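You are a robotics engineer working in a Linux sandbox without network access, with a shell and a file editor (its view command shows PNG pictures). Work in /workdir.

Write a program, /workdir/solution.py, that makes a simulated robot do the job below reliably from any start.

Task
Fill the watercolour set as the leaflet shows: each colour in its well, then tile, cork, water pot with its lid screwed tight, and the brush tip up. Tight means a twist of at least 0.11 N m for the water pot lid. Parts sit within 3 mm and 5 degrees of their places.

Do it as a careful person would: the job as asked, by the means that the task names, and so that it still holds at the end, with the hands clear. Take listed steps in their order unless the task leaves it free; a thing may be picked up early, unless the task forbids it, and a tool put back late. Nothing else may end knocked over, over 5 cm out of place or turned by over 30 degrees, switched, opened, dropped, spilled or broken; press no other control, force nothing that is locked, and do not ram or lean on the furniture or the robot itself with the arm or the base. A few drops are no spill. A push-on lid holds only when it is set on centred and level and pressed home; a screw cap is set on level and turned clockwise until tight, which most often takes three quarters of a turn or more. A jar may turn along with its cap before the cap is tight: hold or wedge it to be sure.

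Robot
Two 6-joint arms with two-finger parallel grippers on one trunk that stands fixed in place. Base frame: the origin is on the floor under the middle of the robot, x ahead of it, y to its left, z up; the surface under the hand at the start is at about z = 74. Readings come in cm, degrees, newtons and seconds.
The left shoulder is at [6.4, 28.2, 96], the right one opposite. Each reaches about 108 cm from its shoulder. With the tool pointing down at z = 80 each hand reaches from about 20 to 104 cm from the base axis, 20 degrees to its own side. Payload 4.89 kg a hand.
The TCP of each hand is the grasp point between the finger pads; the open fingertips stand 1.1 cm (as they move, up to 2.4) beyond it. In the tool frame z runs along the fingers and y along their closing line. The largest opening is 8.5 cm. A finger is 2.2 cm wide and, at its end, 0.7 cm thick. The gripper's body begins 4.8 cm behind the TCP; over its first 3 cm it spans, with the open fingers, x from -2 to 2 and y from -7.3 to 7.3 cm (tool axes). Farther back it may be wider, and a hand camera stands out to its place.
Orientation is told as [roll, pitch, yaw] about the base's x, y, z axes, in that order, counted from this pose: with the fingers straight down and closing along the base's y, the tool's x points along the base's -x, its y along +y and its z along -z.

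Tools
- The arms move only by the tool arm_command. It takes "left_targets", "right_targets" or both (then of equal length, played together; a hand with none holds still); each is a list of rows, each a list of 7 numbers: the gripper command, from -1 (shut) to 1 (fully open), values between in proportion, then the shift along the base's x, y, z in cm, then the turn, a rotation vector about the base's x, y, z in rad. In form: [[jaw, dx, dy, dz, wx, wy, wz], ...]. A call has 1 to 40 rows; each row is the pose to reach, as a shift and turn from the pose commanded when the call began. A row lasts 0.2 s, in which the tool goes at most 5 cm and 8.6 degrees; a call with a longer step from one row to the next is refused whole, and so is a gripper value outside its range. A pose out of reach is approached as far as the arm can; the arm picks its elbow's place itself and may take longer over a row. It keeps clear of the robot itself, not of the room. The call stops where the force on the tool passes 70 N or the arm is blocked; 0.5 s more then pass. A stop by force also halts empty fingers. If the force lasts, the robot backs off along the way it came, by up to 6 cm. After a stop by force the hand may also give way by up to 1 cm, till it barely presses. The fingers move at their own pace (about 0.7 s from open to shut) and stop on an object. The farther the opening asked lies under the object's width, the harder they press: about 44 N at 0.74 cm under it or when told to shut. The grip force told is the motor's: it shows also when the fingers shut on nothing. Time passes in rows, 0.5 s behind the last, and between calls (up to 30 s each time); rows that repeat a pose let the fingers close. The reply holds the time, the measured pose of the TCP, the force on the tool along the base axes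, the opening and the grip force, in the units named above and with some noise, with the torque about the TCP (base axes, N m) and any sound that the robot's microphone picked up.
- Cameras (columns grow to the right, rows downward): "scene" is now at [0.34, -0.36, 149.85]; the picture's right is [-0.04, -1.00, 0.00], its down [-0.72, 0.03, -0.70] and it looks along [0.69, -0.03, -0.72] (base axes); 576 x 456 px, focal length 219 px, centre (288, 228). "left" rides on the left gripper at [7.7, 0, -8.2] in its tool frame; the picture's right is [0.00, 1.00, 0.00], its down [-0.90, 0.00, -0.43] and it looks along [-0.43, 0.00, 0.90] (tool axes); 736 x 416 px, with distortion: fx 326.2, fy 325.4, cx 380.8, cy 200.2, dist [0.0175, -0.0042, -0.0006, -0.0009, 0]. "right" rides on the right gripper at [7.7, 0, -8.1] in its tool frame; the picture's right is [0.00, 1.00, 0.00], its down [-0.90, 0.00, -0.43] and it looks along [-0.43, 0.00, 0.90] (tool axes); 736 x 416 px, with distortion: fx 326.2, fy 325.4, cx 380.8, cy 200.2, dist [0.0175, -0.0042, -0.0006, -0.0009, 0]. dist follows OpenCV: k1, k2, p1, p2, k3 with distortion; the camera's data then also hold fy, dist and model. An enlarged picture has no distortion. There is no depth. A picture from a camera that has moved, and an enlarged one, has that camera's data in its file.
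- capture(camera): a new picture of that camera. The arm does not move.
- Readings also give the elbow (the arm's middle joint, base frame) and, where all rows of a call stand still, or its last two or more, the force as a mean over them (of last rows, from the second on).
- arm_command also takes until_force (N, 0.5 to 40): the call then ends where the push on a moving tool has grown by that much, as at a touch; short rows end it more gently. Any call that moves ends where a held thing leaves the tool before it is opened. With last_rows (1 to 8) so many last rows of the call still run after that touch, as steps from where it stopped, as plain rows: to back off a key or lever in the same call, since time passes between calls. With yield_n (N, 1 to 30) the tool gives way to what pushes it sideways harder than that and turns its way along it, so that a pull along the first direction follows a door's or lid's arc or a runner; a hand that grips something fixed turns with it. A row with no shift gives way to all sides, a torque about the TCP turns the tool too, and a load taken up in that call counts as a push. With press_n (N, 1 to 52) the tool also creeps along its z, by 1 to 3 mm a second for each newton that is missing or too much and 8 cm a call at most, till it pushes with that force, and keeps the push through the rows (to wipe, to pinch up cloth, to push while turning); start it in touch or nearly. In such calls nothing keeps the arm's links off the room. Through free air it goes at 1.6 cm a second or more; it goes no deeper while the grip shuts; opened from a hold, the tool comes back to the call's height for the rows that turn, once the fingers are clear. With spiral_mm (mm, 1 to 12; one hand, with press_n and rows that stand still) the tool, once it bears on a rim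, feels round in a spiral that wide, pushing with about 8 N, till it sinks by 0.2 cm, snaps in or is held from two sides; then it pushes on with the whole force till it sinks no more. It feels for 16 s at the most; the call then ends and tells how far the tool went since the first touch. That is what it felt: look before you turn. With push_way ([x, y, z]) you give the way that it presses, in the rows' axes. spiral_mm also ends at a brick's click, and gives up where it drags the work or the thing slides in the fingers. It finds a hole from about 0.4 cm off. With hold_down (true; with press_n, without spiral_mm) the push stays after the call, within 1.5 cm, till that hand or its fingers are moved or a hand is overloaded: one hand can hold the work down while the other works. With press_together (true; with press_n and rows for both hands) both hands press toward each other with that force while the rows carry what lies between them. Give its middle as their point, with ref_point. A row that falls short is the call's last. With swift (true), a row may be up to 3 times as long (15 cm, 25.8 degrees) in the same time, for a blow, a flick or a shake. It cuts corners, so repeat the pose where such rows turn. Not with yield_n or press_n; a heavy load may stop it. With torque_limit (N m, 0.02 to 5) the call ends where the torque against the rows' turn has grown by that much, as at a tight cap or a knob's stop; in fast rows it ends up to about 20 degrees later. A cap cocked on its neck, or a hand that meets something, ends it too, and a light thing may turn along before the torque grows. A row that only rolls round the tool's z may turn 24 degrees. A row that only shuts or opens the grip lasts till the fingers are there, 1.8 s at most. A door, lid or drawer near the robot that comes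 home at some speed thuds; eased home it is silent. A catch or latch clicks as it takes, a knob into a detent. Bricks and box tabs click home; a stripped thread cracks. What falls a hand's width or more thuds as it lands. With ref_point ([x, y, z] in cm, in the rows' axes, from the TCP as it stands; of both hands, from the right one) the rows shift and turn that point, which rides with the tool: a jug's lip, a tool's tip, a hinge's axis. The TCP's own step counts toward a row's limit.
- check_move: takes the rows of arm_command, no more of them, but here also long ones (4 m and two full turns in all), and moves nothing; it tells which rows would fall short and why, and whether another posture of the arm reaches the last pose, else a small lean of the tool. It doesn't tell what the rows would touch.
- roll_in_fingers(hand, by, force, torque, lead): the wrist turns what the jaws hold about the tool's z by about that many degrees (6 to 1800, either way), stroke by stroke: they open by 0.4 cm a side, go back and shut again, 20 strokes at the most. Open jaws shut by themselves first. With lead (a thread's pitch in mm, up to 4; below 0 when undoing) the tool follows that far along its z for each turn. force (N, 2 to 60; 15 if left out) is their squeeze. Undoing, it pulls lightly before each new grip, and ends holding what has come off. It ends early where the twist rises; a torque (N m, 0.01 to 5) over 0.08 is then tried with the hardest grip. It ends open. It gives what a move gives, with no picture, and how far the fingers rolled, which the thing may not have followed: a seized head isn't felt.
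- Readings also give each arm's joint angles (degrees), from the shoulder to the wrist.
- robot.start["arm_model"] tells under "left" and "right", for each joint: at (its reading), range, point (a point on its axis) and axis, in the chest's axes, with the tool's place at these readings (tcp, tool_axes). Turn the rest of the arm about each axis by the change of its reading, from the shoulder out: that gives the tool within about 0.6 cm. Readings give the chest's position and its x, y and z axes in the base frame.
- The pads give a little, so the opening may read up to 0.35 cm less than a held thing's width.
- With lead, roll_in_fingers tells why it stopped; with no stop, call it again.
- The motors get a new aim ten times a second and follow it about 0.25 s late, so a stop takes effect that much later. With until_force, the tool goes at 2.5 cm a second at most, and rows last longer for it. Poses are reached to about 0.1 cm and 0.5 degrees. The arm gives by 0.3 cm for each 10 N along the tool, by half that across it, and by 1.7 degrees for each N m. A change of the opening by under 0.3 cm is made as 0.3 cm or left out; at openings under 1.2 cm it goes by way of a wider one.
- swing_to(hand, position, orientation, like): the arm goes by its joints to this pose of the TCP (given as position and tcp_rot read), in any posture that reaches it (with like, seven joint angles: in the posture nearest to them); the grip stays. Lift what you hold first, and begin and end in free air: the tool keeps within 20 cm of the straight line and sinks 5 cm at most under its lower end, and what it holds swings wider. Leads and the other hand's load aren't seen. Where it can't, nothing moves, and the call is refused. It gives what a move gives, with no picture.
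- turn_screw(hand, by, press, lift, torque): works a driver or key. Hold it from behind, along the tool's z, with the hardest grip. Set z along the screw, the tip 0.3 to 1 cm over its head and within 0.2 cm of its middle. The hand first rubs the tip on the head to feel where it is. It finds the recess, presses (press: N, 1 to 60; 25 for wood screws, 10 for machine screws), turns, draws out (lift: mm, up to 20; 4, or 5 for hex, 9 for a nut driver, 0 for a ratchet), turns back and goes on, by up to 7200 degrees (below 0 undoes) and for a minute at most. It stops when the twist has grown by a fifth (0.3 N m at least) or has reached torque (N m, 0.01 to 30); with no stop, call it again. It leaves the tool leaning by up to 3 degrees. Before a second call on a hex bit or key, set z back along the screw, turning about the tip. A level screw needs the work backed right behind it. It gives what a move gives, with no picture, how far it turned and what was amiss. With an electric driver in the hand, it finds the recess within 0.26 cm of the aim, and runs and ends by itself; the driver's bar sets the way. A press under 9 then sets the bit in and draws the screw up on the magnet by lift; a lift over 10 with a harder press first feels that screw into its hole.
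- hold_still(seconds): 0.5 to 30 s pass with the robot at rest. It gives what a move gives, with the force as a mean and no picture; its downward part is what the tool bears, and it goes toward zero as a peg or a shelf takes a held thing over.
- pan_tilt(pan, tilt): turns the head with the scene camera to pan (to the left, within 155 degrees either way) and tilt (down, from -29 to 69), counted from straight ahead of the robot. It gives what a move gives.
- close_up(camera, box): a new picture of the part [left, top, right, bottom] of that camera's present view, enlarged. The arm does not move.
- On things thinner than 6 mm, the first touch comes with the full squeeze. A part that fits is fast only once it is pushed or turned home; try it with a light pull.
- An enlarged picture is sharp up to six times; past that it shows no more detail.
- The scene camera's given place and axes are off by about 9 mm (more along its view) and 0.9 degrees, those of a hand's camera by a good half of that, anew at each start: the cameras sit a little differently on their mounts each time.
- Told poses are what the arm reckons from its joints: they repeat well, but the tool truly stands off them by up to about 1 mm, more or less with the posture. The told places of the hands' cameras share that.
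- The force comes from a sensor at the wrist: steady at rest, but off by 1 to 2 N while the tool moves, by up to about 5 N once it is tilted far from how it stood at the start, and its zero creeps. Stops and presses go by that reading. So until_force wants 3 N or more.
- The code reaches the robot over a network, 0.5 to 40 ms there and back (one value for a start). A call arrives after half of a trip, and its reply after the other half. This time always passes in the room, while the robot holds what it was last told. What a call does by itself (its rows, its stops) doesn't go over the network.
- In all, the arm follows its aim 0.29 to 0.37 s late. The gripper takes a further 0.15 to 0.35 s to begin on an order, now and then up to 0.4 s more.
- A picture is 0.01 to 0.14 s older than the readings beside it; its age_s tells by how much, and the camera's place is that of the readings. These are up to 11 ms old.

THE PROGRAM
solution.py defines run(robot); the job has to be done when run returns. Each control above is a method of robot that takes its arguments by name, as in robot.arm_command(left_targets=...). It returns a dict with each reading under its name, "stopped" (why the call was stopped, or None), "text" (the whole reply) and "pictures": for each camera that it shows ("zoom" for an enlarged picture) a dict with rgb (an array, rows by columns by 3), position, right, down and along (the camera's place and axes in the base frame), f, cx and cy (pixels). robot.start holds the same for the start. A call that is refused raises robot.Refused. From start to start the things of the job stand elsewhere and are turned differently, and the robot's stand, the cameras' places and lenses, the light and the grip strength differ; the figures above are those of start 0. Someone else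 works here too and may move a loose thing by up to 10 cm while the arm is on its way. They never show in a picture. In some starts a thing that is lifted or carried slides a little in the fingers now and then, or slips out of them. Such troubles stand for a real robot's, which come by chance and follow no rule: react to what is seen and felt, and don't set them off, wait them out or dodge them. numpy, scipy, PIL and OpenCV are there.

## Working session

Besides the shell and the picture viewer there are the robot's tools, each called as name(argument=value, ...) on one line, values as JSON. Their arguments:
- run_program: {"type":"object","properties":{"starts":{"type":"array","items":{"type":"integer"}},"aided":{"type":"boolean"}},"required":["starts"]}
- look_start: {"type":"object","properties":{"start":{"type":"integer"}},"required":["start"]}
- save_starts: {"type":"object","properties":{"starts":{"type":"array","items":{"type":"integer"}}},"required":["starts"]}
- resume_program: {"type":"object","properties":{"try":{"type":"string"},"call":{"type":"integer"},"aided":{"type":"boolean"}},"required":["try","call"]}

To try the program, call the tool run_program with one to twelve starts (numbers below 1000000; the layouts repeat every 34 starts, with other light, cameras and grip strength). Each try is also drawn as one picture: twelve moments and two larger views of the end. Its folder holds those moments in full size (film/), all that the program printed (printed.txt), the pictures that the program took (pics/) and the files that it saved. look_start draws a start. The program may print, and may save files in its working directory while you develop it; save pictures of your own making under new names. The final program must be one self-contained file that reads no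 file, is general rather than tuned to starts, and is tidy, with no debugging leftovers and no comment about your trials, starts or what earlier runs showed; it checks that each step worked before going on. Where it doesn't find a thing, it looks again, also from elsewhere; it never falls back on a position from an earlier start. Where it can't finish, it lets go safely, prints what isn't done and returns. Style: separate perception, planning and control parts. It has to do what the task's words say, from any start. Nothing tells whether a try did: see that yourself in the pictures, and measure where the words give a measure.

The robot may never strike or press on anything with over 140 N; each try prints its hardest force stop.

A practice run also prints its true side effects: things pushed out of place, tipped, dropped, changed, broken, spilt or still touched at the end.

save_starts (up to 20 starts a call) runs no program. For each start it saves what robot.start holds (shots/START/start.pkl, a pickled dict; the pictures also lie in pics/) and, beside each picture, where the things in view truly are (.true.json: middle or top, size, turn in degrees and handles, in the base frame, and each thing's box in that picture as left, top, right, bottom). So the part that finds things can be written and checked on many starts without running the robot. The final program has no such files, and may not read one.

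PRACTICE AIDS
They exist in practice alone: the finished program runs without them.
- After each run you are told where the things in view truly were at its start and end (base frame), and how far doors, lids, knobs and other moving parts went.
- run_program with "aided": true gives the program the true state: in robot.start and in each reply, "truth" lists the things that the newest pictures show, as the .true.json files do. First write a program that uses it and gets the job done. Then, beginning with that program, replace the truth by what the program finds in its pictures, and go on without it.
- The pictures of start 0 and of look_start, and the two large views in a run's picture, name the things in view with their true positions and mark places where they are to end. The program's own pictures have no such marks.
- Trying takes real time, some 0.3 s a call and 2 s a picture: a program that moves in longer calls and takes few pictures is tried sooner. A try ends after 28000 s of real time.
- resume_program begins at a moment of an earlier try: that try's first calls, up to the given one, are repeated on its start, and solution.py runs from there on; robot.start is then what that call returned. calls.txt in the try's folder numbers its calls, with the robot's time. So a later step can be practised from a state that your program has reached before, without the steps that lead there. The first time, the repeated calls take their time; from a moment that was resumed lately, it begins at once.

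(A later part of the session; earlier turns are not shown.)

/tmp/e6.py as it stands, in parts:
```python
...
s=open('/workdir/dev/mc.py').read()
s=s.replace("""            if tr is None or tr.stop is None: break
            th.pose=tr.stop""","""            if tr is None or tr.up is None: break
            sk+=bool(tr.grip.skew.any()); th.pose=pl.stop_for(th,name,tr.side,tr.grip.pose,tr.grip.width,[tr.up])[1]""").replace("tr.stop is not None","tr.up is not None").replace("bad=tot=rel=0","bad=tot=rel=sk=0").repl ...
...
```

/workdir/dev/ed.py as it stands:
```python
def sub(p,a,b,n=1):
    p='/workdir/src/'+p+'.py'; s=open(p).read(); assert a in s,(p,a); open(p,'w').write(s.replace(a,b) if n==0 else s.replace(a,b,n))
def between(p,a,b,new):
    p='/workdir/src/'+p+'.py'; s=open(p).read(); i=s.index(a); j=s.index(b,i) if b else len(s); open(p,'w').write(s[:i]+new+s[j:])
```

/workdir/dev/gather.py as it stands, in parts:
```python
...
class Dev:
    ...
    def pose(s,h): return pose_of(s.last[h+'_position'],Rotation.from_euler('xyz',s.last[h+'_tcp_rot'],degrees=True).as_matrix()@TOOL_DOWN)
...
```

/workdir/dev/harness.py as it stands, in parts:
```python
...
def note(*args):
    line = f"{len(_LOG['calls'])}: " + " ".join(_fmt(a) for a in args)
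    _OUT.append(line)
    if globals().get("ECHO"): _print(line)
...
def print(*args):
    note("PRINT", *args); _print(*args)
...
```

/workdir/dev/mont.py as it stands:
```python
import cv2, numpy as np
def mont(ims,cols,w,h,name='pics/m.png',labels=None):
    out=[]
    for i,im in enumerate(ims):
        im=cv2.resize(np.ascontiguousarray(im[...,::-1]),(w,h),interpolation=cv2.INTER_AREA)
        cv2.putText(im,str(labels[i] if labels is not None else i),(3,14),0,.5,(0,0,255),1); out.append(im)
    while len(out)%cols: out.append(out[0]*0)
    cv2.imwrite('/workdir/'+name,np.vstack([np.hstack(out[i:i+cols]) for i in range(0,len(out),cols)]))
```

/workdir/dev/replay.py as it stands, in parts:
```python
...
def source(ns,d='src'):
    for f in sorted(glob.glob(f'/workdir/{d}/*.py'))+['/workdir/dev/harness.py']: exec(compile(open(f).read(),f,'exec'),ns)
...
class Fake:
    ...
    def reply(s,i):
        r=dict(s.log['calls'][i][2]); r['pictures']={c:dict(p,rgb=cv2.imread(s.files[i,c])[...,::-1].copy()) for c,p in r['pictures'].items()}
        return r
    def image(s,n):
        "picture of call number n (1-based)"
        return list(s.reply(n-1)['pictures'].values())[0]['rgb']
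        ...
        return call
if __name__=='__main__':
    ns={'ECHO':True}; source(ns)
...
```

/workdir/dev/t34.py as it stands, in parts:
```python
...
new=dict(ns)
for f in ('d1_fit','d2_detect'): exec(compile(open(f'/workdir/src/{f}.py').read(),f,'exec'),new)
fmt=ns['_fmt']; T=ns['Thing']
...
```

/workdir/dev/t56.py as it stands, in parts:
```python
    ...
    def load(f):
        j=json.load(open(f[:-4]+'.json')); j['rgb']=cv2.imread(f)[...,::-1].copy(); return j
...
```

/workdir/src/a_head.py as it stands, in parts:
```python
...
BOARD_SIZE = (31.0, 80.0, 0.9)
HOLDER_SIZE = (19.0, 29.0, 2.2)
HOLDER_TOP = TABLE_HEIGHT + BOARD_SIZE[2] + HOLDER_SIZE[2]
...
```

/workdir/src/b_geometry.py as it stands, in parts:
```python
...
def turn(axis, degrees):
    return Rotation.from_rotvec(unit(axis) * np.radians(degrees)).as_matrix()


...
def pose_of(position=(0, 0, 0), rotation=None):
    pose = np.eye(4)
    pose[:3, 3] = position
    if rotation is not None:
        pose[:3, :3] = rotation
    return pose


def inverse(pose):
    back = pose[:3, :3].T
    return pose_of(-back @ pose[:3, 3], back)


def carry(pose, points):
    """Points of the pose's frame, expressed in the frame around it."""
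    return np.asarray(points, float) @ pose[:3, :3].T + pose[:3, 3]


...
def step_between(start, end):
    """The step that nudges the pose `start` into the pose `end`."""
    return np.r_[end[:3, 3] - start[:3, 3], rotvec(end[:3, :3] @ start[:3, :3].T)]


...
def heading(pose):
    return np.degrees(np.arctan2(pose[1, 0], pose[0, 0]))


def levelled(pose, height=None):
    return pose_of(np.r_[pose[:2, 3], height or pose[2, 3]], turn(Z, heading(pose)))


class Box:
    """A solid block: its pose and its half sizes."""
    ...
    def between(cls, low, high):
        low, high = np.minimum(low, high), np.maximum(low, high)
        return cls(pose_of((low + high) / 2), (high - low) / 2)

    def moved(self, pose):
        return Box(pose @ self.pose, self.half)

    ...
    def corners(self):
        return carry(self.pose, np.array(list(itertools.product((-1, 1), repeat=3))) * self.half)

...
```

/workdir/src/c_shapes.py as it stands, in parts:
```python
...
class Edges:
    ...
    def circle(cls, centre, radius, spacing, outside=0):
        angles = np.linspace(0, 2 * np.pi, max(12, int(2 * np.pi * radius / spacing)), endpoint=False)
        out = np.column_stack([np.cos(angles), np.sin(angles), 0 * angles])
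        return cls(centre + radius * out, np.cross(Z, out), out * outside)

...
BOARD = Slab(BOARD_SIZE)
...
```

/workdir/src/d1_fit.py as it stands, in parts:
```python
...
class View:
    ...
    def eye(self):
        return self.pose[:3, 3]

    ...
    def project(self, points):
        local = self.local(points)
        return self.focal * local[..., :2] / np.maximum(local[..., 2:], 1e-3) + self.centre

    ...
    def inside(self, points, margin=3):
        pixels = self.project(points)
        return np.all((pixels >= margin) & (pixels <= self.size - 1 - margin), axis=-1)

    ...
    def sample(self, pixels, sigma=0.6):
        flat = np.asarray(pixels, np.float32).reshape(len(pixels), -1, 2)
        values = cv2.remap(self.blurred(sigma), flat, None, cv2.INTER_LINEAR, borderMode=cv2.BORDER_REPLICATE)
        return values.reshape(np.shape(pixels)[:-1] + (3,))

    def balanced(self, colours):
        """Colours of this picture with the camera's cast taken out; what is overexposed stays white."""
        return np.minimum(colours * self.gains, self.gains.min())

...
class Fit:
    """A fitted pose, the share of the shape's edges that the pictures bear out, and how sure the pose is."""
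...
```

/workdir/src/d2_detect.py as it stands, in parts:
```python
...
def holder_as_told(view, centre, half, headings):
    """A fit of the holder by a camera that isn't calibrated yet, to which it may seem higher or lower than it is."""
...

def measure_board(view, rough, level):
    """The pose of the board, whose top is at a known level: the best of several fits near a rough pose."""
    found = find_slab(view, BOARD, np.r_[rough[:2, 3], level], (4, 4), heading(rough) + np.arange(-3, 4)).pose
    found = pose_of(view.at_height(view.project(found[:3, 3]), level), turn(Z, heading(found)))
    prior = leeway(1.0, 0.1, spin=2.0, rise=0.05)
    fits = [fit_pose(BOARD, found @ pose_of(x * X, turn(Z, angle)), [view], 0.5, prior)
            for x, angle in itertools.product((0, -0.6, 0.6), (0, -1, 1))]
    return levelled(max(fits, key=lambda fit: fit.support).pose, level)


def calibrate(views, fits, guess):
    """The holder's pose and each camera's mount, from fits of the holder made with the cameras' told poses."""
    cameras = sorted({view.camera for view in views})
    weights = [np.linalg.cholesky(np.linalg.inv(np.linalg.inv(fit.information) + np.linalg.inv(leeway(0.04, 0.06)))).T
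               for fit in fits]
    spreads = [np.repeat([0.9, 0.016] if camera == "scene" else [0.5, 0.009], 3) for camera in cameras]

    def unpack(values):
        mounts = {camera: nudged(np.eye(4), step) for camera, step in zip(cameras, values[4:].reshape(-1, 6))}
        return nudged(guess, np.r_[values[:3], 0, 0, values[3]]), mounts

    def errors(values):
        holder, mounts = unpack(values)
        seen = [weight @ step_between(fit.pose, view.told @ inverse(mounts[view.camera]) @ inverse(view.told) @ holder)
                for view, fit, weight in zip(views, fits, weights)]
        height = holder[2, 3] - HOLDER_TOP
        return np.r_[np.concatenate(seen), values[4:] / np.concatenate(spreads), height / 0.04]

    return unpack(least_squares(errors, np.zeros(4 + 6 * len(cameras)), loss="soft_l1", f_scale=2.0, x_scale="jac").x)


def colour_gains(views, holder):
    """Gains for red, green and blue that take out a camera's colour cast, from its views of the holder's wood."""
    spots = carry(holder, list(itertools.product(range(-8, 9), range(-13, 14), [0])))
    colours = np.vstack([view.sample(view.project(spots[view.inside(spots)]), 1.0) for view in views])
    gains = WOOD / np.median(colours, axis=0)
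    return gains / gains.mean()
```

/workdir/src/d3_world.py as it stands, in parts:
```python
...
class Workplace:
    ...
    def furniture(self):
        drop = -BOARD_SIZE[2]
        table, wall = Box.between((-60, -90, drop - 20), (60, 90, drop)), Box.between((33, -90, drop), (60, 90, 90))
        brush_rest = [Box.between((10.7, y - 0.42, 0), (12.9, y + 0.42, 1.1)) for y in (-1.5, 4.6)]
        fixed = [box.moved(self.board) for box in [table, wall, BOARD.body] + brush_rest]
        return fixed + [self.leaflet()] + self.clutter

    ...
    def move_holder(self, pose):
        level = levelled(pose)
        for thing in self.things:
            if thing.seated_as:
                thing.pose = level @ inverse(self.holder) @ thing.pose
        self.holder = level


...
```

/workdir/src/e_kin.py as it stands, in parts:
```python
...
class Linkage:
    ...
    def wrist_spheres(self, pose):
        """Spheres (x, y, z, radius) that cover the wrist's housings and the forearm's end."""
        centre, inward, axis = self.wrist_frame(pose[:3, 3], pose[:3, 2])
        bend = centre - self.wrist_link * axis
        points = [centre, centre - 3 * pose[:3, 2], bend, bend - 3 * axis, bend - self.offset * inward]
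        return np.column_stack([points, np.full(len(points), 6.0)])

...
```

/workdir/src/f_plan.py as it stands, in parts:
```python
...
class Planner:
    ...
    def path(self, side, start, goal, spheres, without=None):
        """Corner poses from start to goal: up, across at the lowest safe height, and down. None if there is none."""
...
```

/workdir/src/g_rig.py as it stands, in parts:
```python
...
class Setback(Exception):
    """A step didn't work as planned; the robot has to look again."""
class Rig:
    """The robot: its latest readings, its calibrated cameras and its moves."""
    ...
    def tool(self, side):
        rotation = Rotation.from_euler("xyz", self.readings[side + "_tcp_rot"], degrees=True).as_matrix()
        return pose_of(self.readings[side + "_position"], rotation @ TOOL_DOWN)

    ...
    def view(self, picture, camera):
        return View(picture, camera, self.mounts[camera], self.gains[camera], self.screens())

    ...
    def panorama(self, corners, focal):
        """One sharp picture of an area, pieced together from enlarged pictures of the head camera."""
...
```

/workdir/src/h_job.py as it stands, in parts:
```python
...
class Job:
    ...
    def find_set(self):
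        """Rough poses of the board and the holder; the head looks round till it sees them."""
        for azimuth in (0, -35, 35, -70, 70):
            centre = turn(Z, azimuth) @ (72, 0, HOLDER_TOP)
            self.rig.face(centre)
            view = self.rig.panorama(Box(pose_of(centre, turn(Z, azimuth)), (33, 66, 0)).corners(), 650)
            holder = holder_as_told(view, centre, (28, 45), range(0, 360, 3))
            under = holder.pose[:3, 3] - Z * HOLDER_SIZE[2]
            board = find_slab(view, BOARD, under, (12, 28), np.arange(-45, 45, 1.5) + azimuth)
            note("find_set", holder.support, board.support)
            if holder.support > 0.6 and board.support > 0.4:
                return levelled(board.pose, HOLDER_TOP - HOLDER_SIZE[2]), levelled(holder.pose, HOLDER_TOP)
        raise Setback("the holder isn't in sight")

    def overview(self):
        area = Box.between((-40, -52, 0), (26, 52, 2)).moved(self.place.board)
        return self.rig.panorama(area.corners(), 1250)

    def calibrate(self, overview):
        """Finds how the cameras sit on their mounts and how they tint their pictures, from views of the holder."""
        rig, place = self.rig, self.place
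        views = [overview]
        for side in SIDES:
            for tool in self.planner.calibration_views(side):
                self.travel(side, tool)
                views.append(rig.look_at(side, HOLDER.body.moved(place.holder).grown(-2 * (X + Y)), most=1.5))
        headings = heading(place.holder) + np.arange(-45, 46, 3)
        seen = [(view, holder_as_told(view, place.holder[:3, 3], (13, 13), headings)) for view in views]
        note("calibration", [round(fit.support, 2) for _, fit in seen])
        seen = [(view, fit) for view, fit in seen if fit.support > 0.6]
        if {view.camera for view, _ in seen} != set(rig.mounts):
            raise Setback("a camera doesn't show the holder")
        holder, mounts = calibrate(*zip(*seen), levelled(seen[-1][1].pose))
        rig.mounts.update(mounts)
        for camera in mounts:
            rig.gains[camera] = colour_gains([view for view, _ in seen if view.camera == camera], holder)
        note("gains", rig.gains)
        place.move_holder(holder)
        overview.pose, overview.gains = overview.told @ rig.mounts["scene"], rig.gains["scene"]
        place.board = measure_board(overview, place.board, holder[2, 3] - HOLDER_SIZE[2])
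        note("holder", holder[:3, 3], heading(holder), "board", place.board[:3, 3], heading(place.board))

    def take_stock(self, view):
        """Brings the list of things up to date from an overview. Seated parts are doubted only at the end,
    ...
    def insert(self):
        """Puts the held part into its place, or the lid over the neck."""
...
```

View /workdir/pics/m.png

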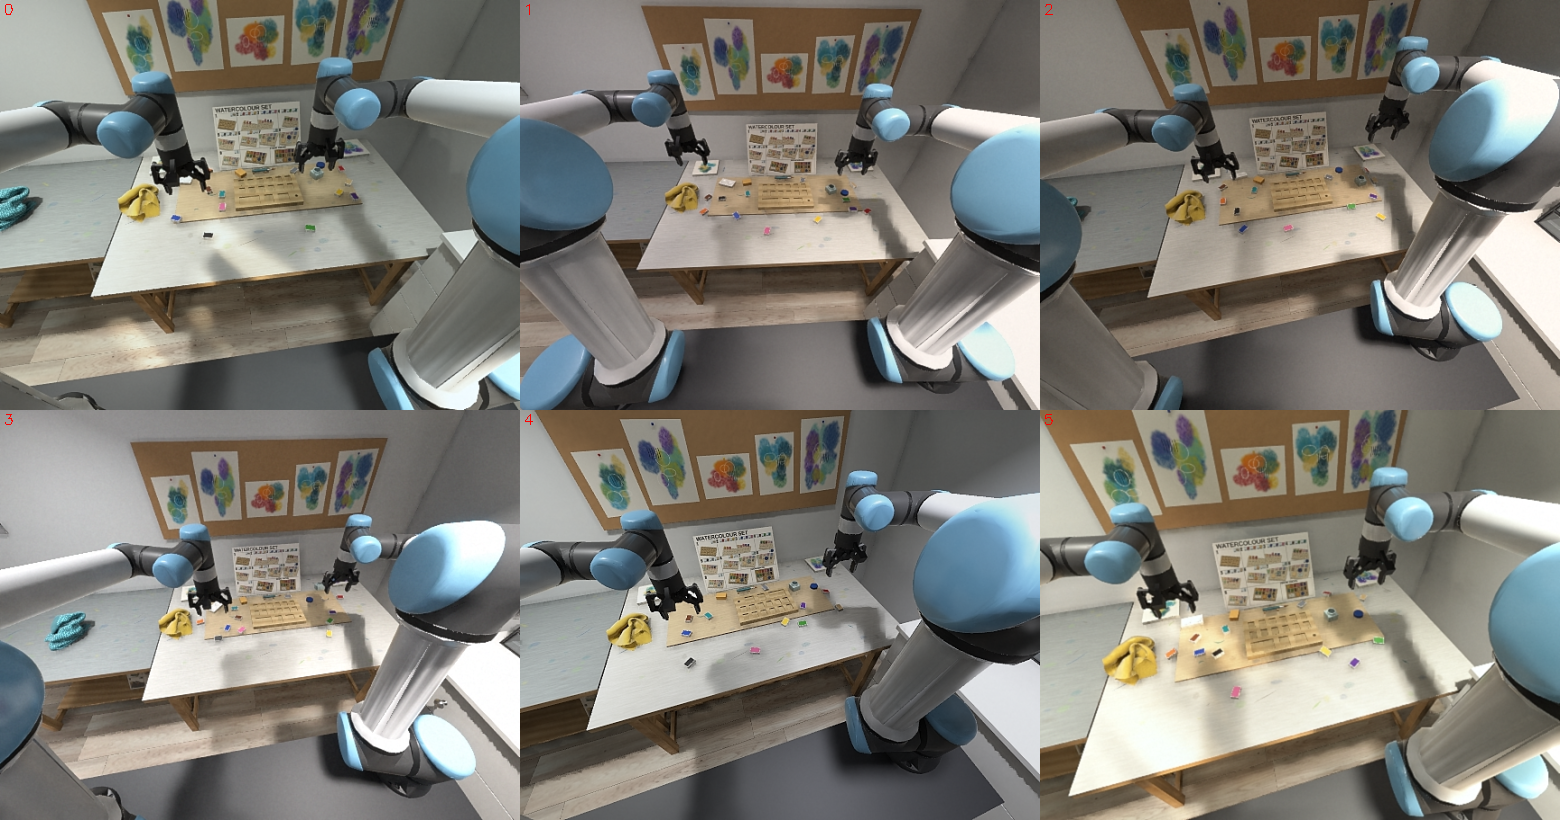

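```bash
cd /workdir && python3 - <<'EOF'
import sys; sys.path.insert(0,'/workdir/dev')
from replay import *
f=Fake('runs/046_start5002')
for i in (103,104,105):
    n,k,r=f.log['calls'][i]
    print(i+1,n,{a:r[a] for a in ('right_position','right_tcp_rot','right_elbow','right_joint angles')})
    if n=='arm_command': print(np.round(k['right_targets'][:6],2).tolist(),k['right_targets'][-1],len(k['right_targets']))
print(f.log['calls'][105][2]['text'][-600:])
ims=[f.image(n) for n in (3+1,8,101,103,105)]
mont(ims,3,520,410)
EOF
sed -n 235,459p src/f_plan.py
```

```text
104 arm_command {'right_position': [43.15, -78.22, 88.24], 'right_tcp_rot': [-0.2, -12.2, 0.1], 'right_elbow': [10.01, -48.8, 137.81], 'right_joint angles': [-64.6, 10.7, 0.0, 122.5, 138.6, 79.1, -64.1]}
[[1.0, -1.41, 0.0, 0.47, 0.0, -0.12, 0.0], [1.0, -2.82, 0.0, 0.93, 0.0, -0.24, -0.0], [1.0, -4.23, 0.0, 1.4, -0.0, -0.38, -0.0], [1.0, -5.64, 0.0, 1.87, 0.0, -0.51, -0.0], [1.0, -7.05, 0.0, 2.34, 0.0, -0.63, -0.0], [1.0, -8.46, 0.0, 2.8, 0.0, -0.75, 0.0]] [1.0, -8.464336148817779, 0.004589749874710947, 2.8048170777799726, 0.0009816426957729855, -0.7504134090364667, 0.0004760963372292504] 8

    def seatings(self, name, obstacles, preferred=None):
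        """Each arm and grip with which the named part can be put into its place, with the cost, cheapest first."""
        shape, found = SHAPES[name], []
        seats = likenesses(shape, self.place.seat(name))
        for side, grip in itertools.product(self.linkages, seating_grips(shape)):
            raised = [shifted(seat, fingers_first(name, grip.pose, grip.width) * Z) for seat in seats]
            cost, _ = self.best_tool(side, raised, grip.pose, (grip.width + RELEASE,), obstacles)
            if np.isfinite(cost):
                found.append((cost + 0.8 * (side != preferred), side, grip))
        return sorted(found, key=lambda seating: seating[0] + seating[2].cost)

    def direct(self, shape, pose, seatings, obstacles):
        """The cheapest transfer straight from a pose into the place, or None."""
        best = None
        for cost, side, grip in seatings if shape is BRUSH or pose[2, 2] > 0.75 else ():
            if best and cost + grip.cost > best.cost:
                break
            transfer = self.pickup(side, handled_as(shape, pose), grip, obstacles)
            if transfer:
                transfer.cost += cost
                best = transfer if not best or transfer.cost < best.cost else best
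        return best

    def stops(self, shape, up, near, obstacles_above):
        """Poses in which a part can be set down with an axis up on free, flat ground; the nearest first."""
        board, spots = self.place.board, []
        for x, y in itertools.product(np.arange(-34, 11, 4.0), np.arange(-36, 37, 4.0)):
            point = carry(board, (x, y, 0))
            room = np.linalg.norm(shape.size) / 2 + 1.0
            if abs(x + BOARD_SIZE[0] / 2) > room and abs(y) + room < BOARD_SIZE[1] / 2:
                point[2] = board[2, 3] if x > -BOARD_SIZE[0] / 2 else self.place.table_height
                free = obstacles_above.clearance(np.array([[*point[:2], point[2] + 1.0, room]]))
                if free > 2.0:
                    spots.append((np.linalg.norm(point - near) + 3 * max(0, 6 - free), point))
        for _, point in sorted(spots, key=lambda spot: spot[0])[:60]:
            for angle in (0, 90, 180, 270, 45, 135, 225, 315):
                rotation = turn(Z, heading(board) + angle) @ align(up, Z)
                middle = point + Z * sag_of(shape, rotation)
                yield pose_of(middle - rotation @ shape.body.pose[:3, 3], rotation)

    def transfer(self, thing, name, preferred):
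        """The next move of a part: into its place if one arm can do that, else to a stop that brings it nearer."""
        obstacles = Obstacles(self.place.obstacles(without=thing))
        seatings = self.seatings(name, obstacles, preferred)
        best = self.direct(thing.shape, thing.pose, seatings, obstacles)
        if best or not seatings:
            return best
        poses = handled_as(thing.shape, thing.pose)
        up = up_axis(poses[0])
        onward = [up] if thing.shape is BRUSH else [Y, -Y] if up[2] < 0 else [Z]
        askew = () if thing.shape is BRUSH else (15, -15, 30, -30)
        for new_ups, *manner in ((onward,), ([up],), ([up], (0,), 0.4), ([up], askew), ([up], askew, 0.4)):
            for side, new_up in itertools.product(self.linkages, new_ups):
                grips = moving_grips(thing.shape, up, new_up, *manner)
                pickups = [self.pickup(side, poses, grip, obstacles) for grip in grips]
                for pickup in sorted(filter(None, pickups), key=lambda pickup: pickup.cost)[:4]:
                    cost, _ = self.stop_for(thing, name, side, pickup.grip.pose, pickup.grip.span, [new_up], seatings)
                    pickup.cost, pickup.up = pickup.cost + cost, new_up
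                    if np.isfinite(cost) and (best is None or pickup.cost < best.cost):
                        best = pickup
                    if cost < DEAD_END:
                        break
            if best:
                return best
        return None

    def stop_for(self, thing, name, side, grip_pose, width, ups, seatings=None, give=0.0):
        """The cost and pose of the best stop for a part held with a grip; one that leads straight on is preferred."""
        shape = thing.shape
        boxes = self.place.obstacles(without=thing)
        obstacles, lenient = Obstacles(boxes), Obstacles([box.grown(-give) for box in boxes])
        boxes += [box for other in self.place.unnamed for box in other.boxes()]
        standing = Obstacles([box for box in boxes if box.corners()[:, 2].max() > self.place.board[2, 3] + 0.2])
        seatings = self.seatings(name, obstacles) if seatings is None else seatings
        near = (self.place.seat(name)[:3, 3] + thing.pose[:3, 3]) / 2
        options = []
        for up in ups:
            costs = ((self.strain(side, stop @ grip_pose, (width + 1.2,), lenient), stop)
                     for stop in self.stops(shape, up, near, standing))
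            good = 0
            for cost, stop in itertools.islice((pair for pair in costs if np.isfinite(pair[0])), 100):
                onward = self.direct(shape, stop, seatings, obstacles)
                detour = np.linalg.norm(stop[:3, 3] - near) / 15
                options.append((cost + (onward.cost if onward else DEAD_END) + detour, stop))
                good += bool(onward) or (up[2] == 0 and shape is not BRUSH)
                if good >= 12:
                    break
        return min(options, key=lambda option: option[0], default=(np.inf, None))

    def ways_out(self, thing):
        """The ways that a part is free to go on its ground to where the fingers have more room, the best first.

        Each is given as its direction, its length and whether the part rolls along it.
        """
        shape, pose = thing.shape, handled_as(thing.shape, thing.pose)[0]
        foot = middle_of(shape, pose) - Z * sag_of(shape, pose[:3, :3])
        boxes, outline = self.place.obstacles(without=thing), outline_spheres(shape, pose)
        standing = Obstacles([box for box in boxes if box.corners()[:, 2].max() > foot[2] + 0.3])
        tightest, room = min(standing.clearance(outline), 0) - 0.1, finger_room(shape, pose, standing)
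        lying, ways = isinstance(shape, Round) and up_axis(pose)[2] == 0, []
        for azimuth in range(0, 360, 90 if lying else 30):
            direction, gains = turn(Z, azimuth) @ (unit(pose[:3, 2] * (1, 1, 0)) if lying else X), {}
            for length in np.arange(0.4, 12, 0.4):
                way = length * direction
                borne = min(box.distance(foot + way) for box in boxes) < 0.4
                if not borne or standing.clearance(moved_spheres(outline, pose_of(way))) < tightest:
                    break
                gains[length] = min(finger_room(shape, shifted(pose, way), standing), 0.6) - room - 0.04 * length
            if max(gains.values(), default=0) > 0.1:
                ways.append((max(gains.values()), direction, max(gains, key=gains.get), lying and azimuth % 180 > 0))
        return [way[1:] for way in sorted(ways, key=lambda way: -way[0])]

    def drag(self, thing):
        """The best stroke to draw a hemmed-in part toward the open, as long as the hand has room for; or None."""
        obstacles = Obstacles([box.grown(0.15) for box in self.place.obstacles(without=thing)])

        def strain(drag):
            tools = [drag.first] + self.linkages[drag.side].steps(drag.first, drag.last, 1.0)
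            return max(self.strain(drag.side, tool, (0.0,), obstacles) for tool in tools)

        for direction, length, rolls in self.ways_out(thing):
            for stroke in np.arange(min(length, 2.0), 0.3, -0.2) if rolls else (length,):
                best = min(drags(thing, self.linkages, stroke * direction, rolls), key=strain)
                if np.isfinite(strain(best)):
                    return best
        return None

    def resting_stop(self, load, ups):
        """Where a held part can be set down, as it is held, with one of some axes up; or None."""
        return self.stop_for(load.thing, load.name, load.side, inverse(load.in_hand), load.width, ups, give=GIVE)[1]

    def seat_for(self, load):
        """Which of the like poses of its place suits a held part, as a turn in the place's frame; None if none does."""
        obstacles = Obstacles([box.grown(-GIVE) for box in self.place.obstacles(without=load.thing)])
        seat = self.place.seat(load.name)
        seats = likenesses(load.shape, seat)
        if load.shape is LID:
            seats = [like for like in seats if self.linkages[load.side].spin(load.tool_for(like)) < 30 - LID_STROKE]
        raised = [shifted(like, fingers_first(load.name, inverse(load.in_hand), load.width) * Z) for like in seats]
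        cost, tool = self.best_tool(load.side, raised, inverse(load.in_hand), (load.width + RELEASE,), obstacles, 0.35)
        return pose_of(rotation=seat[:3, :3].T @ (tool @ load.in_hand)[:3, :3]) if np.isfinite(cost) else None

    def nearest_arm(self, thing):
        """The arm that reaches a thing most easily, and a tool pose over it."""
        tool = pose_of(thing.pose[:3, 3], TOOL_DOWN)
        return max(self.linkages, key=lambda side: self.linkages[side].slack(tool)), tool

    def viewpoint(self, side, target, distance, direction, yaw):
        """The tool pose from which the hand camera sees a target from a direction, clear of the fingers."""
        camera = self.cameras[side]
        sight = camera[:3, :3] @ unit((0, -0.17, 1))
        rotation = turn(Z, yaw) @ TOOL_DOWN
        rotation = align(rotation @ sight, -direction) @ rotation
        return pose_of(target + distance * direction - rotation @ camera[:3, 3], rotation)

    def viewpoints(self, side, target, distances, leans, yaws):
        """All the viewpoints on a target that an arm can take, each with its direction and its strain."""
        obstacles, spheres = Obstacles(self.place.obstacles()), hand_spheres(MAX_OPENING)
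        linkage, found = self.linkages[side], []
        for distance, lean, azimuth, yaw in itertools.product(distances, leans, range(0, 360, 30), yaws):
            direction = turn(Z, azimuth) @ turn(Y, lean) @ Z
            tool = self.viewpoint(side, target, distance, direction, yaw)
            tilt = angle_between(tool[:3, 2], -Z)
            if tilt < 50 and linkage.slack(tool) > 1.5 and self.clearance(side, tool, spheres, obstacles) > 1.5:
                strain = tilt / 20 + abs(linkage.spin(tool)) / 90 + (distance - distances[0]) / 8
                found.append((tool, direction, strain))
        return found

    def calibration_views(self, side, count=5):
        """Viewpoints on the holder that differ as much as they can in the hand's orientation."""
        options = self.viewpoints(side, self.place.holder[:3, 3], (30, 38), (10, 24, 38), (-100, -50, 0, 50, 100))
        chosen = [min(options, key=lambda option: option[2])[0]] if options else []

        def novelty(option):
            tool, _, strain = option
            return min(gap_between(tool, other)[1] + 2.5 * angle_between(tool[2, :3], other[2, :3])
                       for other in chosen) - 10 * strain

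        while chosen and len(chosen) < count:
            chosen.append(max(options, key=novelty)[0])
        return sorted(chosen, key=self.linkages[side].spin)

    def inspection_views(self, side, thing, tool):
        """Two viewpoints on a part from different directions, not far from the tool pose that will take it."""
        middle, yaw = middle_of(thing.shape, thing.pose), heading(tool) - 180
        yaws = (0, -40, 40) if tool[2, 2] > -0.8 else (yaw, (yaw + 180) % 360 / 2 - 90, 0)
        yaws = np.add(yaws, 50 * thing.doubts * (-1) ** thing.doubts)
        options = self.viewpoints(side, middle, (21, 28), (15, 28, 42), yaws)
        top = thing.pose[:3, 2]
        lying = abs(top[2]) < 0.6 and thing.shape is not BRUSH

        def cost(pair):
            (_, first, first_strain), (_, second, second_strain) = pair
            if lying:
                sight = 12 * max(0, 0.4 - first @ top) + 12 * max(0, 0.4 + second @ top)
            else:
                sight = sum(max(0, angle_between(way, Z if top[2] < 0.6 else top) - 35) / 10 for way in (first, second))
            return first_strain + second_strain + sight + max(0, 40 - angle_between(first, second)) / 4

        options = sorted(options, key=lambda option: option[2])[:70]
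        pair = min(itertools.permutations(options, 2), key=cost, default=())
        return sorted((option[0] for option in pair), key=lambda view: -gap_between(view, tool)[1])

    def path(self, side, start, goal, spheres, without=None):
        """Corner poses from start to goal: up, across at the lowest safe height, and down. None if there is none."""
        linkage, obstacles = self.linkages[side], Obstacles(self.place.obstacles(without))
        far = np.linalg.norm((goal - start)[:2, 3]) > 5

        def raised(pose, level):
            lowest = (carry(pose, spheres[:, :3])[:, 2] - spheres[:, 3]).min()
            return shifted(pose, Z * max(0.0, level - lowest))

        first = self.place.board[2, 3] + (POT.height + 0.8 if far else 1.0)
        for margin, pull, rise in itertools.product((0.6, 0.0), (0, 12), (0, 1.2, 2.5, 4, 6, 9, 13, 18)):
            corners = [raised(start, first + rise), raised(goal, first + rise)]
            if pull:
                halfway = linkage.between(*corners, 0.5)
                inward = unit((linkage.base - halfway[:3, 3]) * (1, 1, 0))
                corners.insert(1, raised(shifted(halfway, pull * inward), first + rise))
            poses = corners[:1] + [pose for leg in zip(corners, corners[1:]) for pose in linkage.steps(*leg, 2.0)]
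            if all(linkage.slack(pose, spare=3) > 0.2 and self.clearance(side, pose, spheres, obstacles) > margin
                   for pose in poses):
                return corners + [goal]
        return NoneTraceback (most recent call last):
  File "<stdin>", line 6, in <module>
KeyError: 'right_position'
```

View /workdir/pics/m.png

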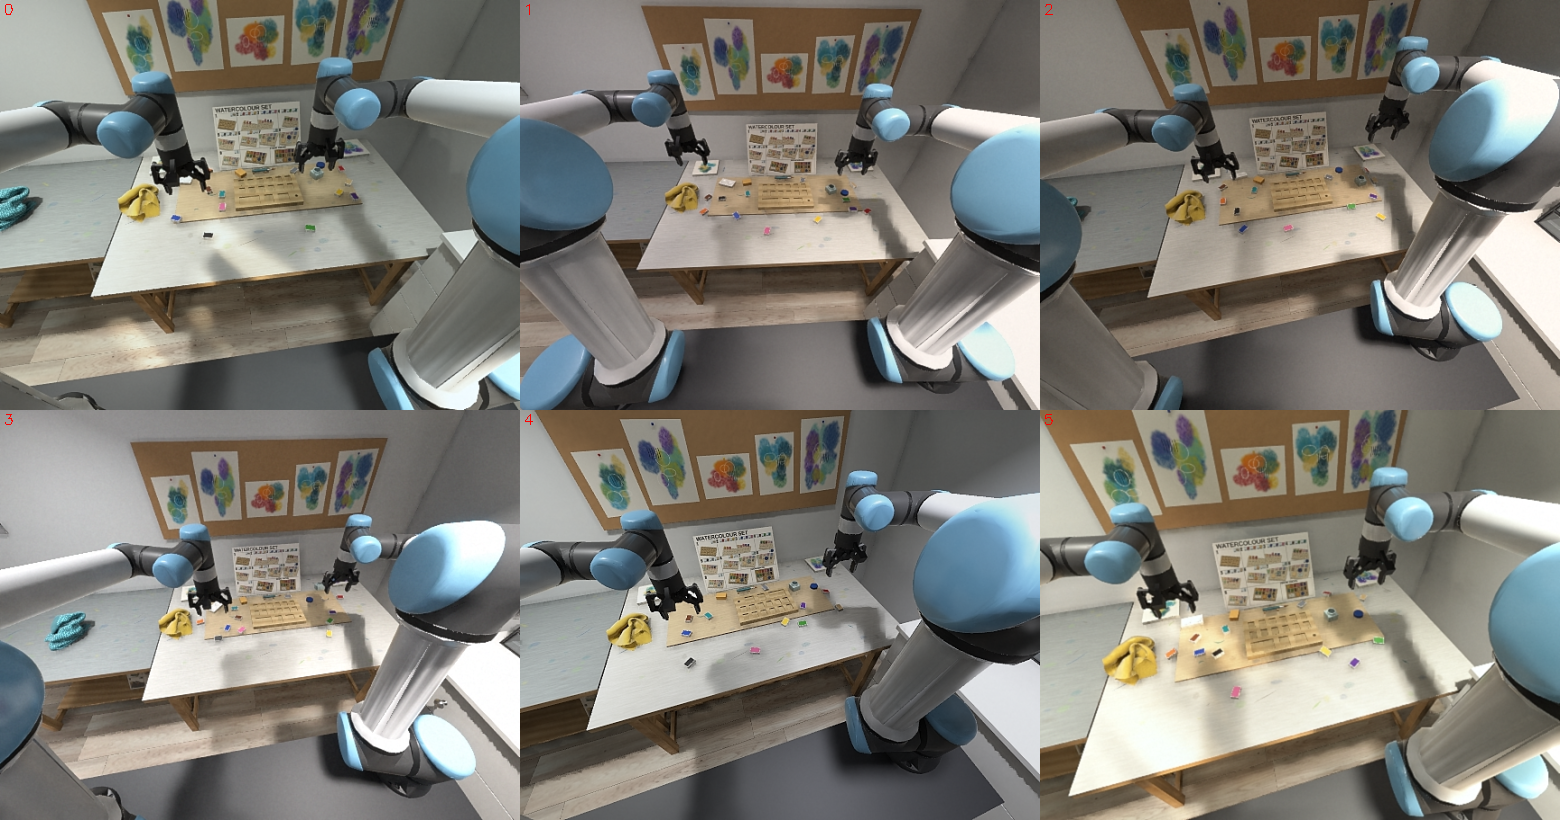

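```bash
cd /workdir && python3 - <<'EOF'
import sys; sys.path.insert(0,'/workdir/dev')
from replay import *
ns={}; source(ns); globals().update({k:v for k,v in ns.items() if k not in('print','run','__name__')})
f=Fake('runs/046_start5002'); rig=Rig(f)
n,k,r=f.log['calls'][105]
print({a:r[a] for a in ('right_position','right_tcp_rot','right_elbow','right_joint angles')})
print(np.round(k['right_targets'][:6],2).tolist(),np.round(k['right_targets'][-1],2),len(k['right_targets']))
rig.readings=r; print(rig.linkages['right'].wrist_spheres(rig.tool('right')).round(1))
ims=[]
for n in (4,8):
    p=list(f.reply(n-1)['pictures'].values())[0]; v=rig.view(p,'scene'); k=2
    im=cv2.resize(np.clip(p['rgb']*1.2,0,255).astype(np.uint8),None,fx=k,fy=k,interpolation=cv2.INTER_CUBIC)
    for y,c in ((-78,(255,0,0)),(-88,(0,200,0)),(-98,(0,0,255))):
        for x in (30,120):
            for z in np.arange(0,180,2.):
                q=v.project([x,y,z]); cv2.circle(im,(int(q[0]*k),int(q[1]*k)),1,c,-1)
        for x in np.arange(20,122,2.):
            q=v.project([x,y,74]); cv2.circle(im,(int(q[0]*k),int(q[1]*k)),1,c,-1)
    ims.append(im[:,400:] if n==4 else im[:,200:952])
mont(ims,2,752,912)
EOF
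```

```text
{'right_position': [47.38, -79.72, 86.38], 'right_tcp_rot': [17.8, -2.5, 4.8], 'right_elbow': [15.39, -57.19, 134.6], 'right_joint angles': [-60.5, 24.8, 0.0, 100.3, 109.8, 80.4, -66.9]}
[[1.0, 1.45, -1.03, -0.45, 0.09, 0.06, 0.04], [1.0, 2.9, -2.06, -0.89, 0.19, 0.12, 0.08], [1.0, 4.36, -3.1, -1.34, 0.29, 0.17, 0.12], [1.0, 5.81, -4.13, -1.79, 0.39, 0.22, 0.16], [1.0, 5.81, -4.13, -1.79, 0.39, 0.22, 0.16], [1.0, 5.81, -4.13, -1.79, 0.39, 0.22, 0.16]] [ 1.    5.81 -4.13 -1.79  0.39  0.22  0.16] 6
[[ 47.  -87.2 109.4   6. ]
 [ 47.  -88.1 112.3   6. ]
 [ 42.2 -78.8 112.    6. ]
 [ 40.8 -76.3 112.8   6. ]
 [ 30.6 -85.4 112.    6. ]]
```

View /workdir/pics/m.png

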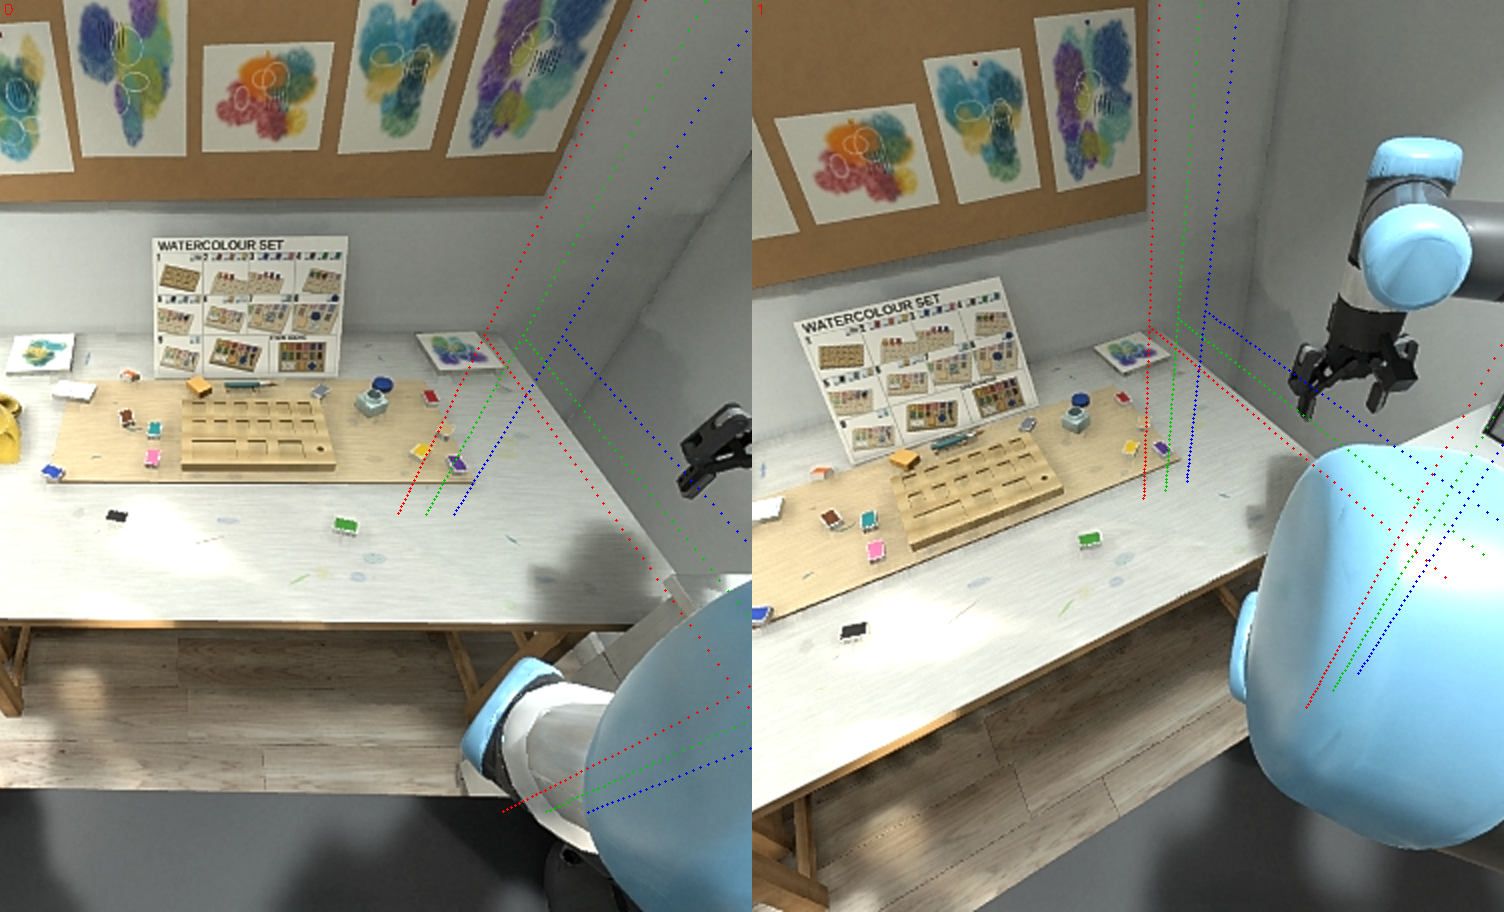

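```bash
cd /workdir && python3 - <<'EOF'
import sys; sys.path.insert(0,'/workdir/dev')
from mont import *
import cv2,glob,numpy as np,json
fs=sorted(glob.glob('/workdir/runs/046_start5002/film/*'))
ims=[cv2.imread(f)[...,::-1] for f in (fs[3],fs[-1])]
best=[]
for d in glob.glob('/workdir/shots/*/pics'):
    j=json.load(open(d+'/000_scene.json')); best.append((j['along'][1],d))
best.sort(); print(best[:3])
ims+=[cv2.imread(d+'/000_scene.png')[...,::-1] for _,d in best[:2]]
mont(ims,2,700,480)
EOF
```

```text
[(-0.2056, '/workdir/shots/20/pics'), (-0.1944, '/workdir/shots/21/pics'), (-0.1884, '/workdir/shots/27/pics')]
```

View /workdir/pics/m.png

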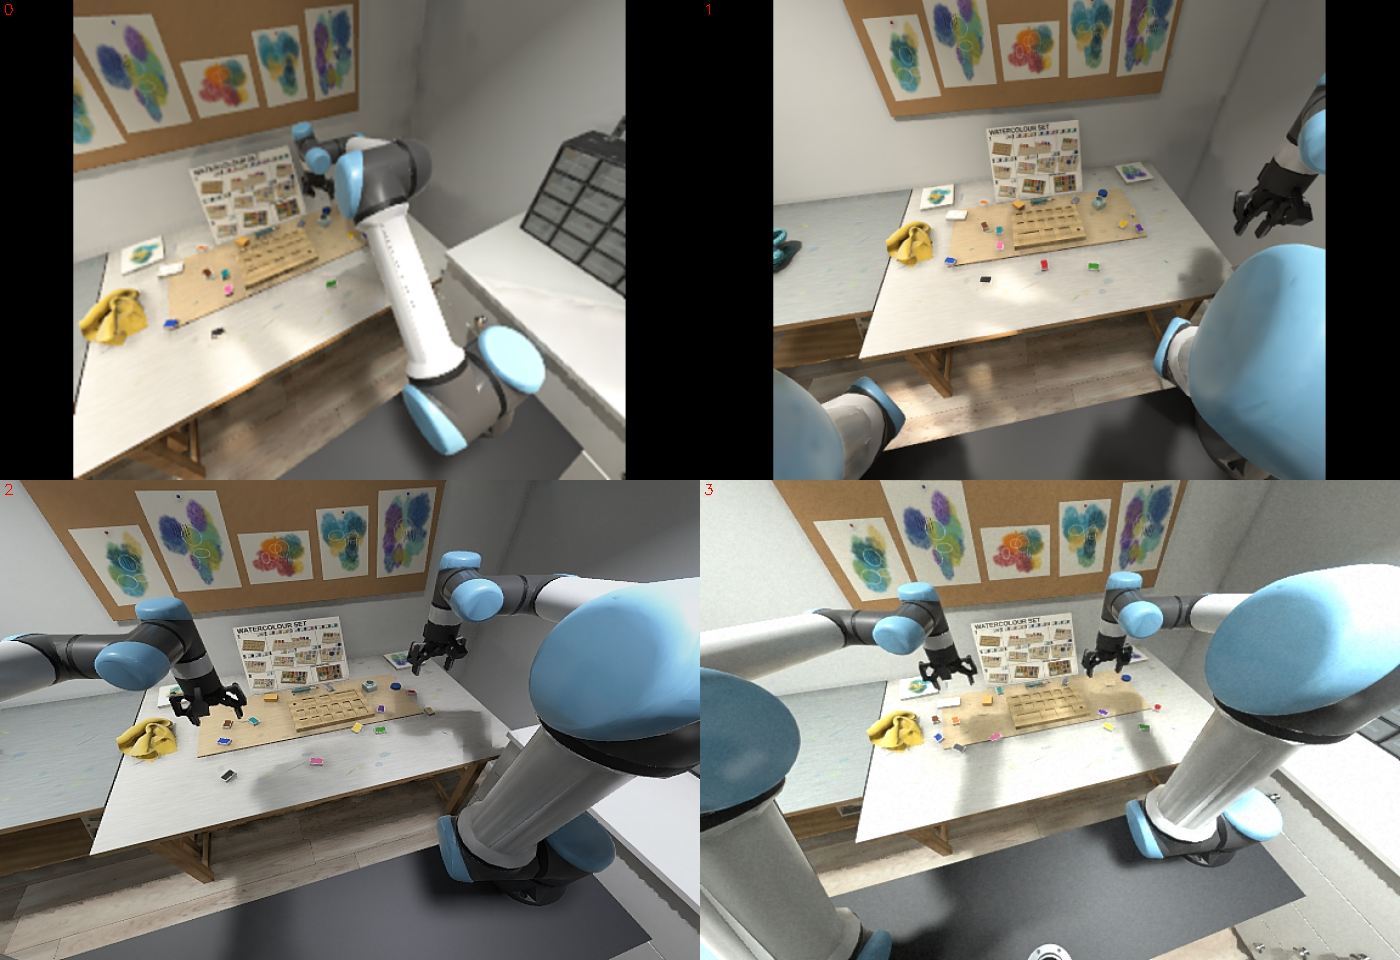

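```bash
cd /workdir && python3 - <<'EOF'
import sys; sys.path.insert(0,'dev')
from ed import *
sub('d2_detect','''def measure_board(view, rough, level):''','''def find_board(view, holder, headings):
    """A rough fit of the board under the holder: where its outline takes in the most wood, and the share of that."""
    cells = np.stack(np.meshgrid(np.arange(-26, 27), np.arange(-70, 71), [0], indexing="ij"), axis=-1)[:, :, 0]
    fits = []
    for angle in headings:
        points = carry(pose_of(holder[:3, 3] - Z * HOLDER_SIZE[2], turn(Z, angle)), cells)
        red, _, blue = view.balanced(view.sample(view.project(points), 1.0)).transpose(2, 0, 1) + 0.02
        wooden = (red > 1.25 * blue) & (red < 2.2 * blue) & view.inside(points)
        shares = cv2.blur(wooden.astype(np.float32), np.int32(BOARD_SIZE[1::-1]), borderType=cv2.BORDER_CONSTANT)
        _, share, _, (column, row) = cv2.minMaxLoc(shares)
        fits.append(Fit(pose_of(points[row, column], turn(Z, angle)), [share]))
    return max(fits, key=lambda fit: fit.support)


def measure_board(view, rough, level):''')
sub('d2_detect','''"""The holder's pose and each camera's mount, from fits of the holder made with the cameras' told poses."""''','''"""The holder's pose and each camera's mount, from fits of the holder in single views."""''')
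sub('d2_detect','step_between(fit.pose, view.told @ inverse(mounts[view.camera])','step_between(fit.pose, view.pose @ inverse(mounts[view.camera])')
between('h_job','''            under = holder.pose[:3, 3] - Z * HOLDER_SIZE[2]''','''        raise Setback("the holder isn't in sight")''','''            note("find_set", holder.support)
            if holder.support > 0.6:
                view.gains = colour_gains([view], holder.pose)
                board = find_board(view, holder.pose, np.arange(-45, 45) + azimuth)
                note("find_board", board.support, board.pose)
                if board.support > 0.6:
                    return levelled(board.pose, HOLDER_TOP - HOLDER_SIZE[2]), levelled(holder.pose, HOLDER_TOP)
''')
sub('h_job','''        place.move_holder(holder)
        overview.pose, overview.gains = overview.told @ rig.mounts["scene"], rig.gains["scene"]
        place.board = measure_board(overview, place.board, holder[2, 3] - HOLDER_SIZE[2])
''','''        overview.pose, overview.gains = overview.told @ rig.mounts["scene"], rig.gains["scene"]
        rough = find_board(overview, holder, heading(place.board) + np.arange(-5, 6))
        place.board = measure_board(overview, rough.pose, holder[2, 3] - HOLDER_SIZE[2])
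        place.move_holder(holder)
''')
sub('d3_world','''        fixed = [box.moved(self.board) for box in [table, wall, BOARD.body] + brush_rest]
''','''        counter, cabinet = Box.between((-120, -99, drop), (-47, -50, 16)), Box.between((-120, -99, 0), (-47, -69, 55))
        fixed = [box.moved(self.board) for box in [table, wall, counter, cabinet, BOARD.body] + brush_rest]
''')
EOF
sed -n '/^def carry/,/^def /p;/^def levelled/,/^def /p' src/b_geometry.py
cat > dev/t63.py <<'EOF'
"rough board by colour against the old edge search, on the first panorama of every run"
import sys,json; sys.path.insert(0,'/workdir/dev')
from replay import *
ns={}; source(ns); globals().update({k:v for k,v in ns.items() if k not in('print','run','__name__')})
def load(f):
    p=json.load(open(f[:-3]+'json')); p['rgb']=cv2.imread(f)[...,::-1].copy(); return p
class Pics:
    def __init__(s,run): s.fs=sorted(f for f in glob.glob(run+'/pics/*.png') if not f.split('/')[-1].startswith('000'))
    def capture(s,camera): return dict(pictures={camera:load(s.fs.pop(0))})
    def close_up(s,camera,box): return dict(pictures={'zoom':load(s.fs.pop(0))})
runs={}
for run in sorted(glob.glob('/workdir/runs/0[2-4]*')): runs.setdefault(run.split('start')[-1],run)
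for st,run in list(runs.items())[int(sys.argv[1])::2]:
    rig=Rig.__new__(Rig); rig.robot=Pics(run); rig.lenses={}; rig.mounts={'scene':np.eye(4)}; rig.gains={'scene':np.ones(3)}; rig.screens=lambda:[]
    centre=np.array((72,0,HOLDER_TOP))
    view=rig.panorama(Box(pose_of(centre),(33,66,0)).corners(),650)
    holder=holder_as_told(view,centre,(28,45),range(0,360,3))
    view.gains=colour_gains([view],holder.pose)
    b=find_board(view,holder.pose,np.arange(-45,45))
    d=(b.pose-holder.pose)[:2,3]
    print(st,int(st)%34,round(holder.support,2),round(b.support,2),round(d[0],1),round(d[1],1),round(heading(b.pose)),round(heading(holder.pose)),flush=True)
EOF
(timeout 550 python3 dev/t63.py 0 > /tmp/a.txt 2>&1 & timeout 550 python3 dev/t63.py 1 > /tmp/b.txt 2>&1; wait); cat /tmp/a.txt /tmp/b.txt | wc -l; tail -3 /tmp/a.txt; for c in 3 4 5 6 7; do echo col $c; cat /tmp/a.txt /tmp/b.txt | awk -v c=$c '{print (c==3||c==4)?int($c*20)/20:int($c+100.5)-100}' | sort -n | uniq -c | tr '\n' ';'; echo; done
```

```text
def carry(pose, points):
    """Points of the pose's frame, expressed in the frame around it."""
    return np.asarray(points, float) @ pose[:3, :3].T + pose[:3, 3]


def shifted(pose, shift):
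def levelled(pose, height=None):
    return pose_of(np.r_[pose[:2, 3], height or pose[2, 3]], turn(Z, heading(pose)))


class Box:
    """A solid block: its pose and its half sizes."""

    def __init__(self, pose, half):
        self.pose, self.half = pose, np.asarray(half, float)

    @classmethod
    def between(cls, low, high):
        low, high = np.minimum(low, high), np.maximum(low, high)
        return cls(pose_of((low + high) / 2), (high - low) / 2)

    def moved(self, pose):
        return Box(pose @ self.pose, self.half)

    def grown(self, margin):
        return Box(self.pose, self.half + margin)

    def local(self, points):
        return (points - self.pose[:3, 3]) @ self.pose[:3, :3]

    def corners(self):
        return carry(self.pose, np.array(list(itertools.product((-1, 1), repeat=3))) * self.half)

    def distance(self, points):
        """Signed distance of points from the surface."""
        excess = np.abs(self.local(points)) - self.half
        return np.linalg.norm(np.maximum(excess, 0), axis=-1) + np.minimum(excess.max(axis=-1), 0)

    def hides(self, eye, points):
        """Which of the points lie behind the block as seen from the eye."""
        start = self.local(eye)
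        way = self.local(points) - start
        way[np.abs(way) < 1e-9] = 1e-9
        first, second = (-self.half - start) / way, (self.half - start) / way
        enter, leave = np.minimum(first, second).max(axis=1), np.maximum(first, second).min(axis=1)
        return (enter < leave) & (enter < 0.999) & (leave > 0)
153
5003 5 0.94 0.93 3.0 0.0 0 -1
5005 7 0.94 0.93 3.0 0.0 0 0
5007 9 0.92 0.92 3.0 0.0 0 0
col 3
      3 0.85;    120 0.9;     30 0.95;
col 4
      5 0.85;    143 0.9;      5 0.95;
col 5
    151 3;      2 4;
col 6
     78 0;     71 1;      3 7;      1 8;
col 7
      3 -2;     29 -1;     76 0;     38 1;      7 2;
```

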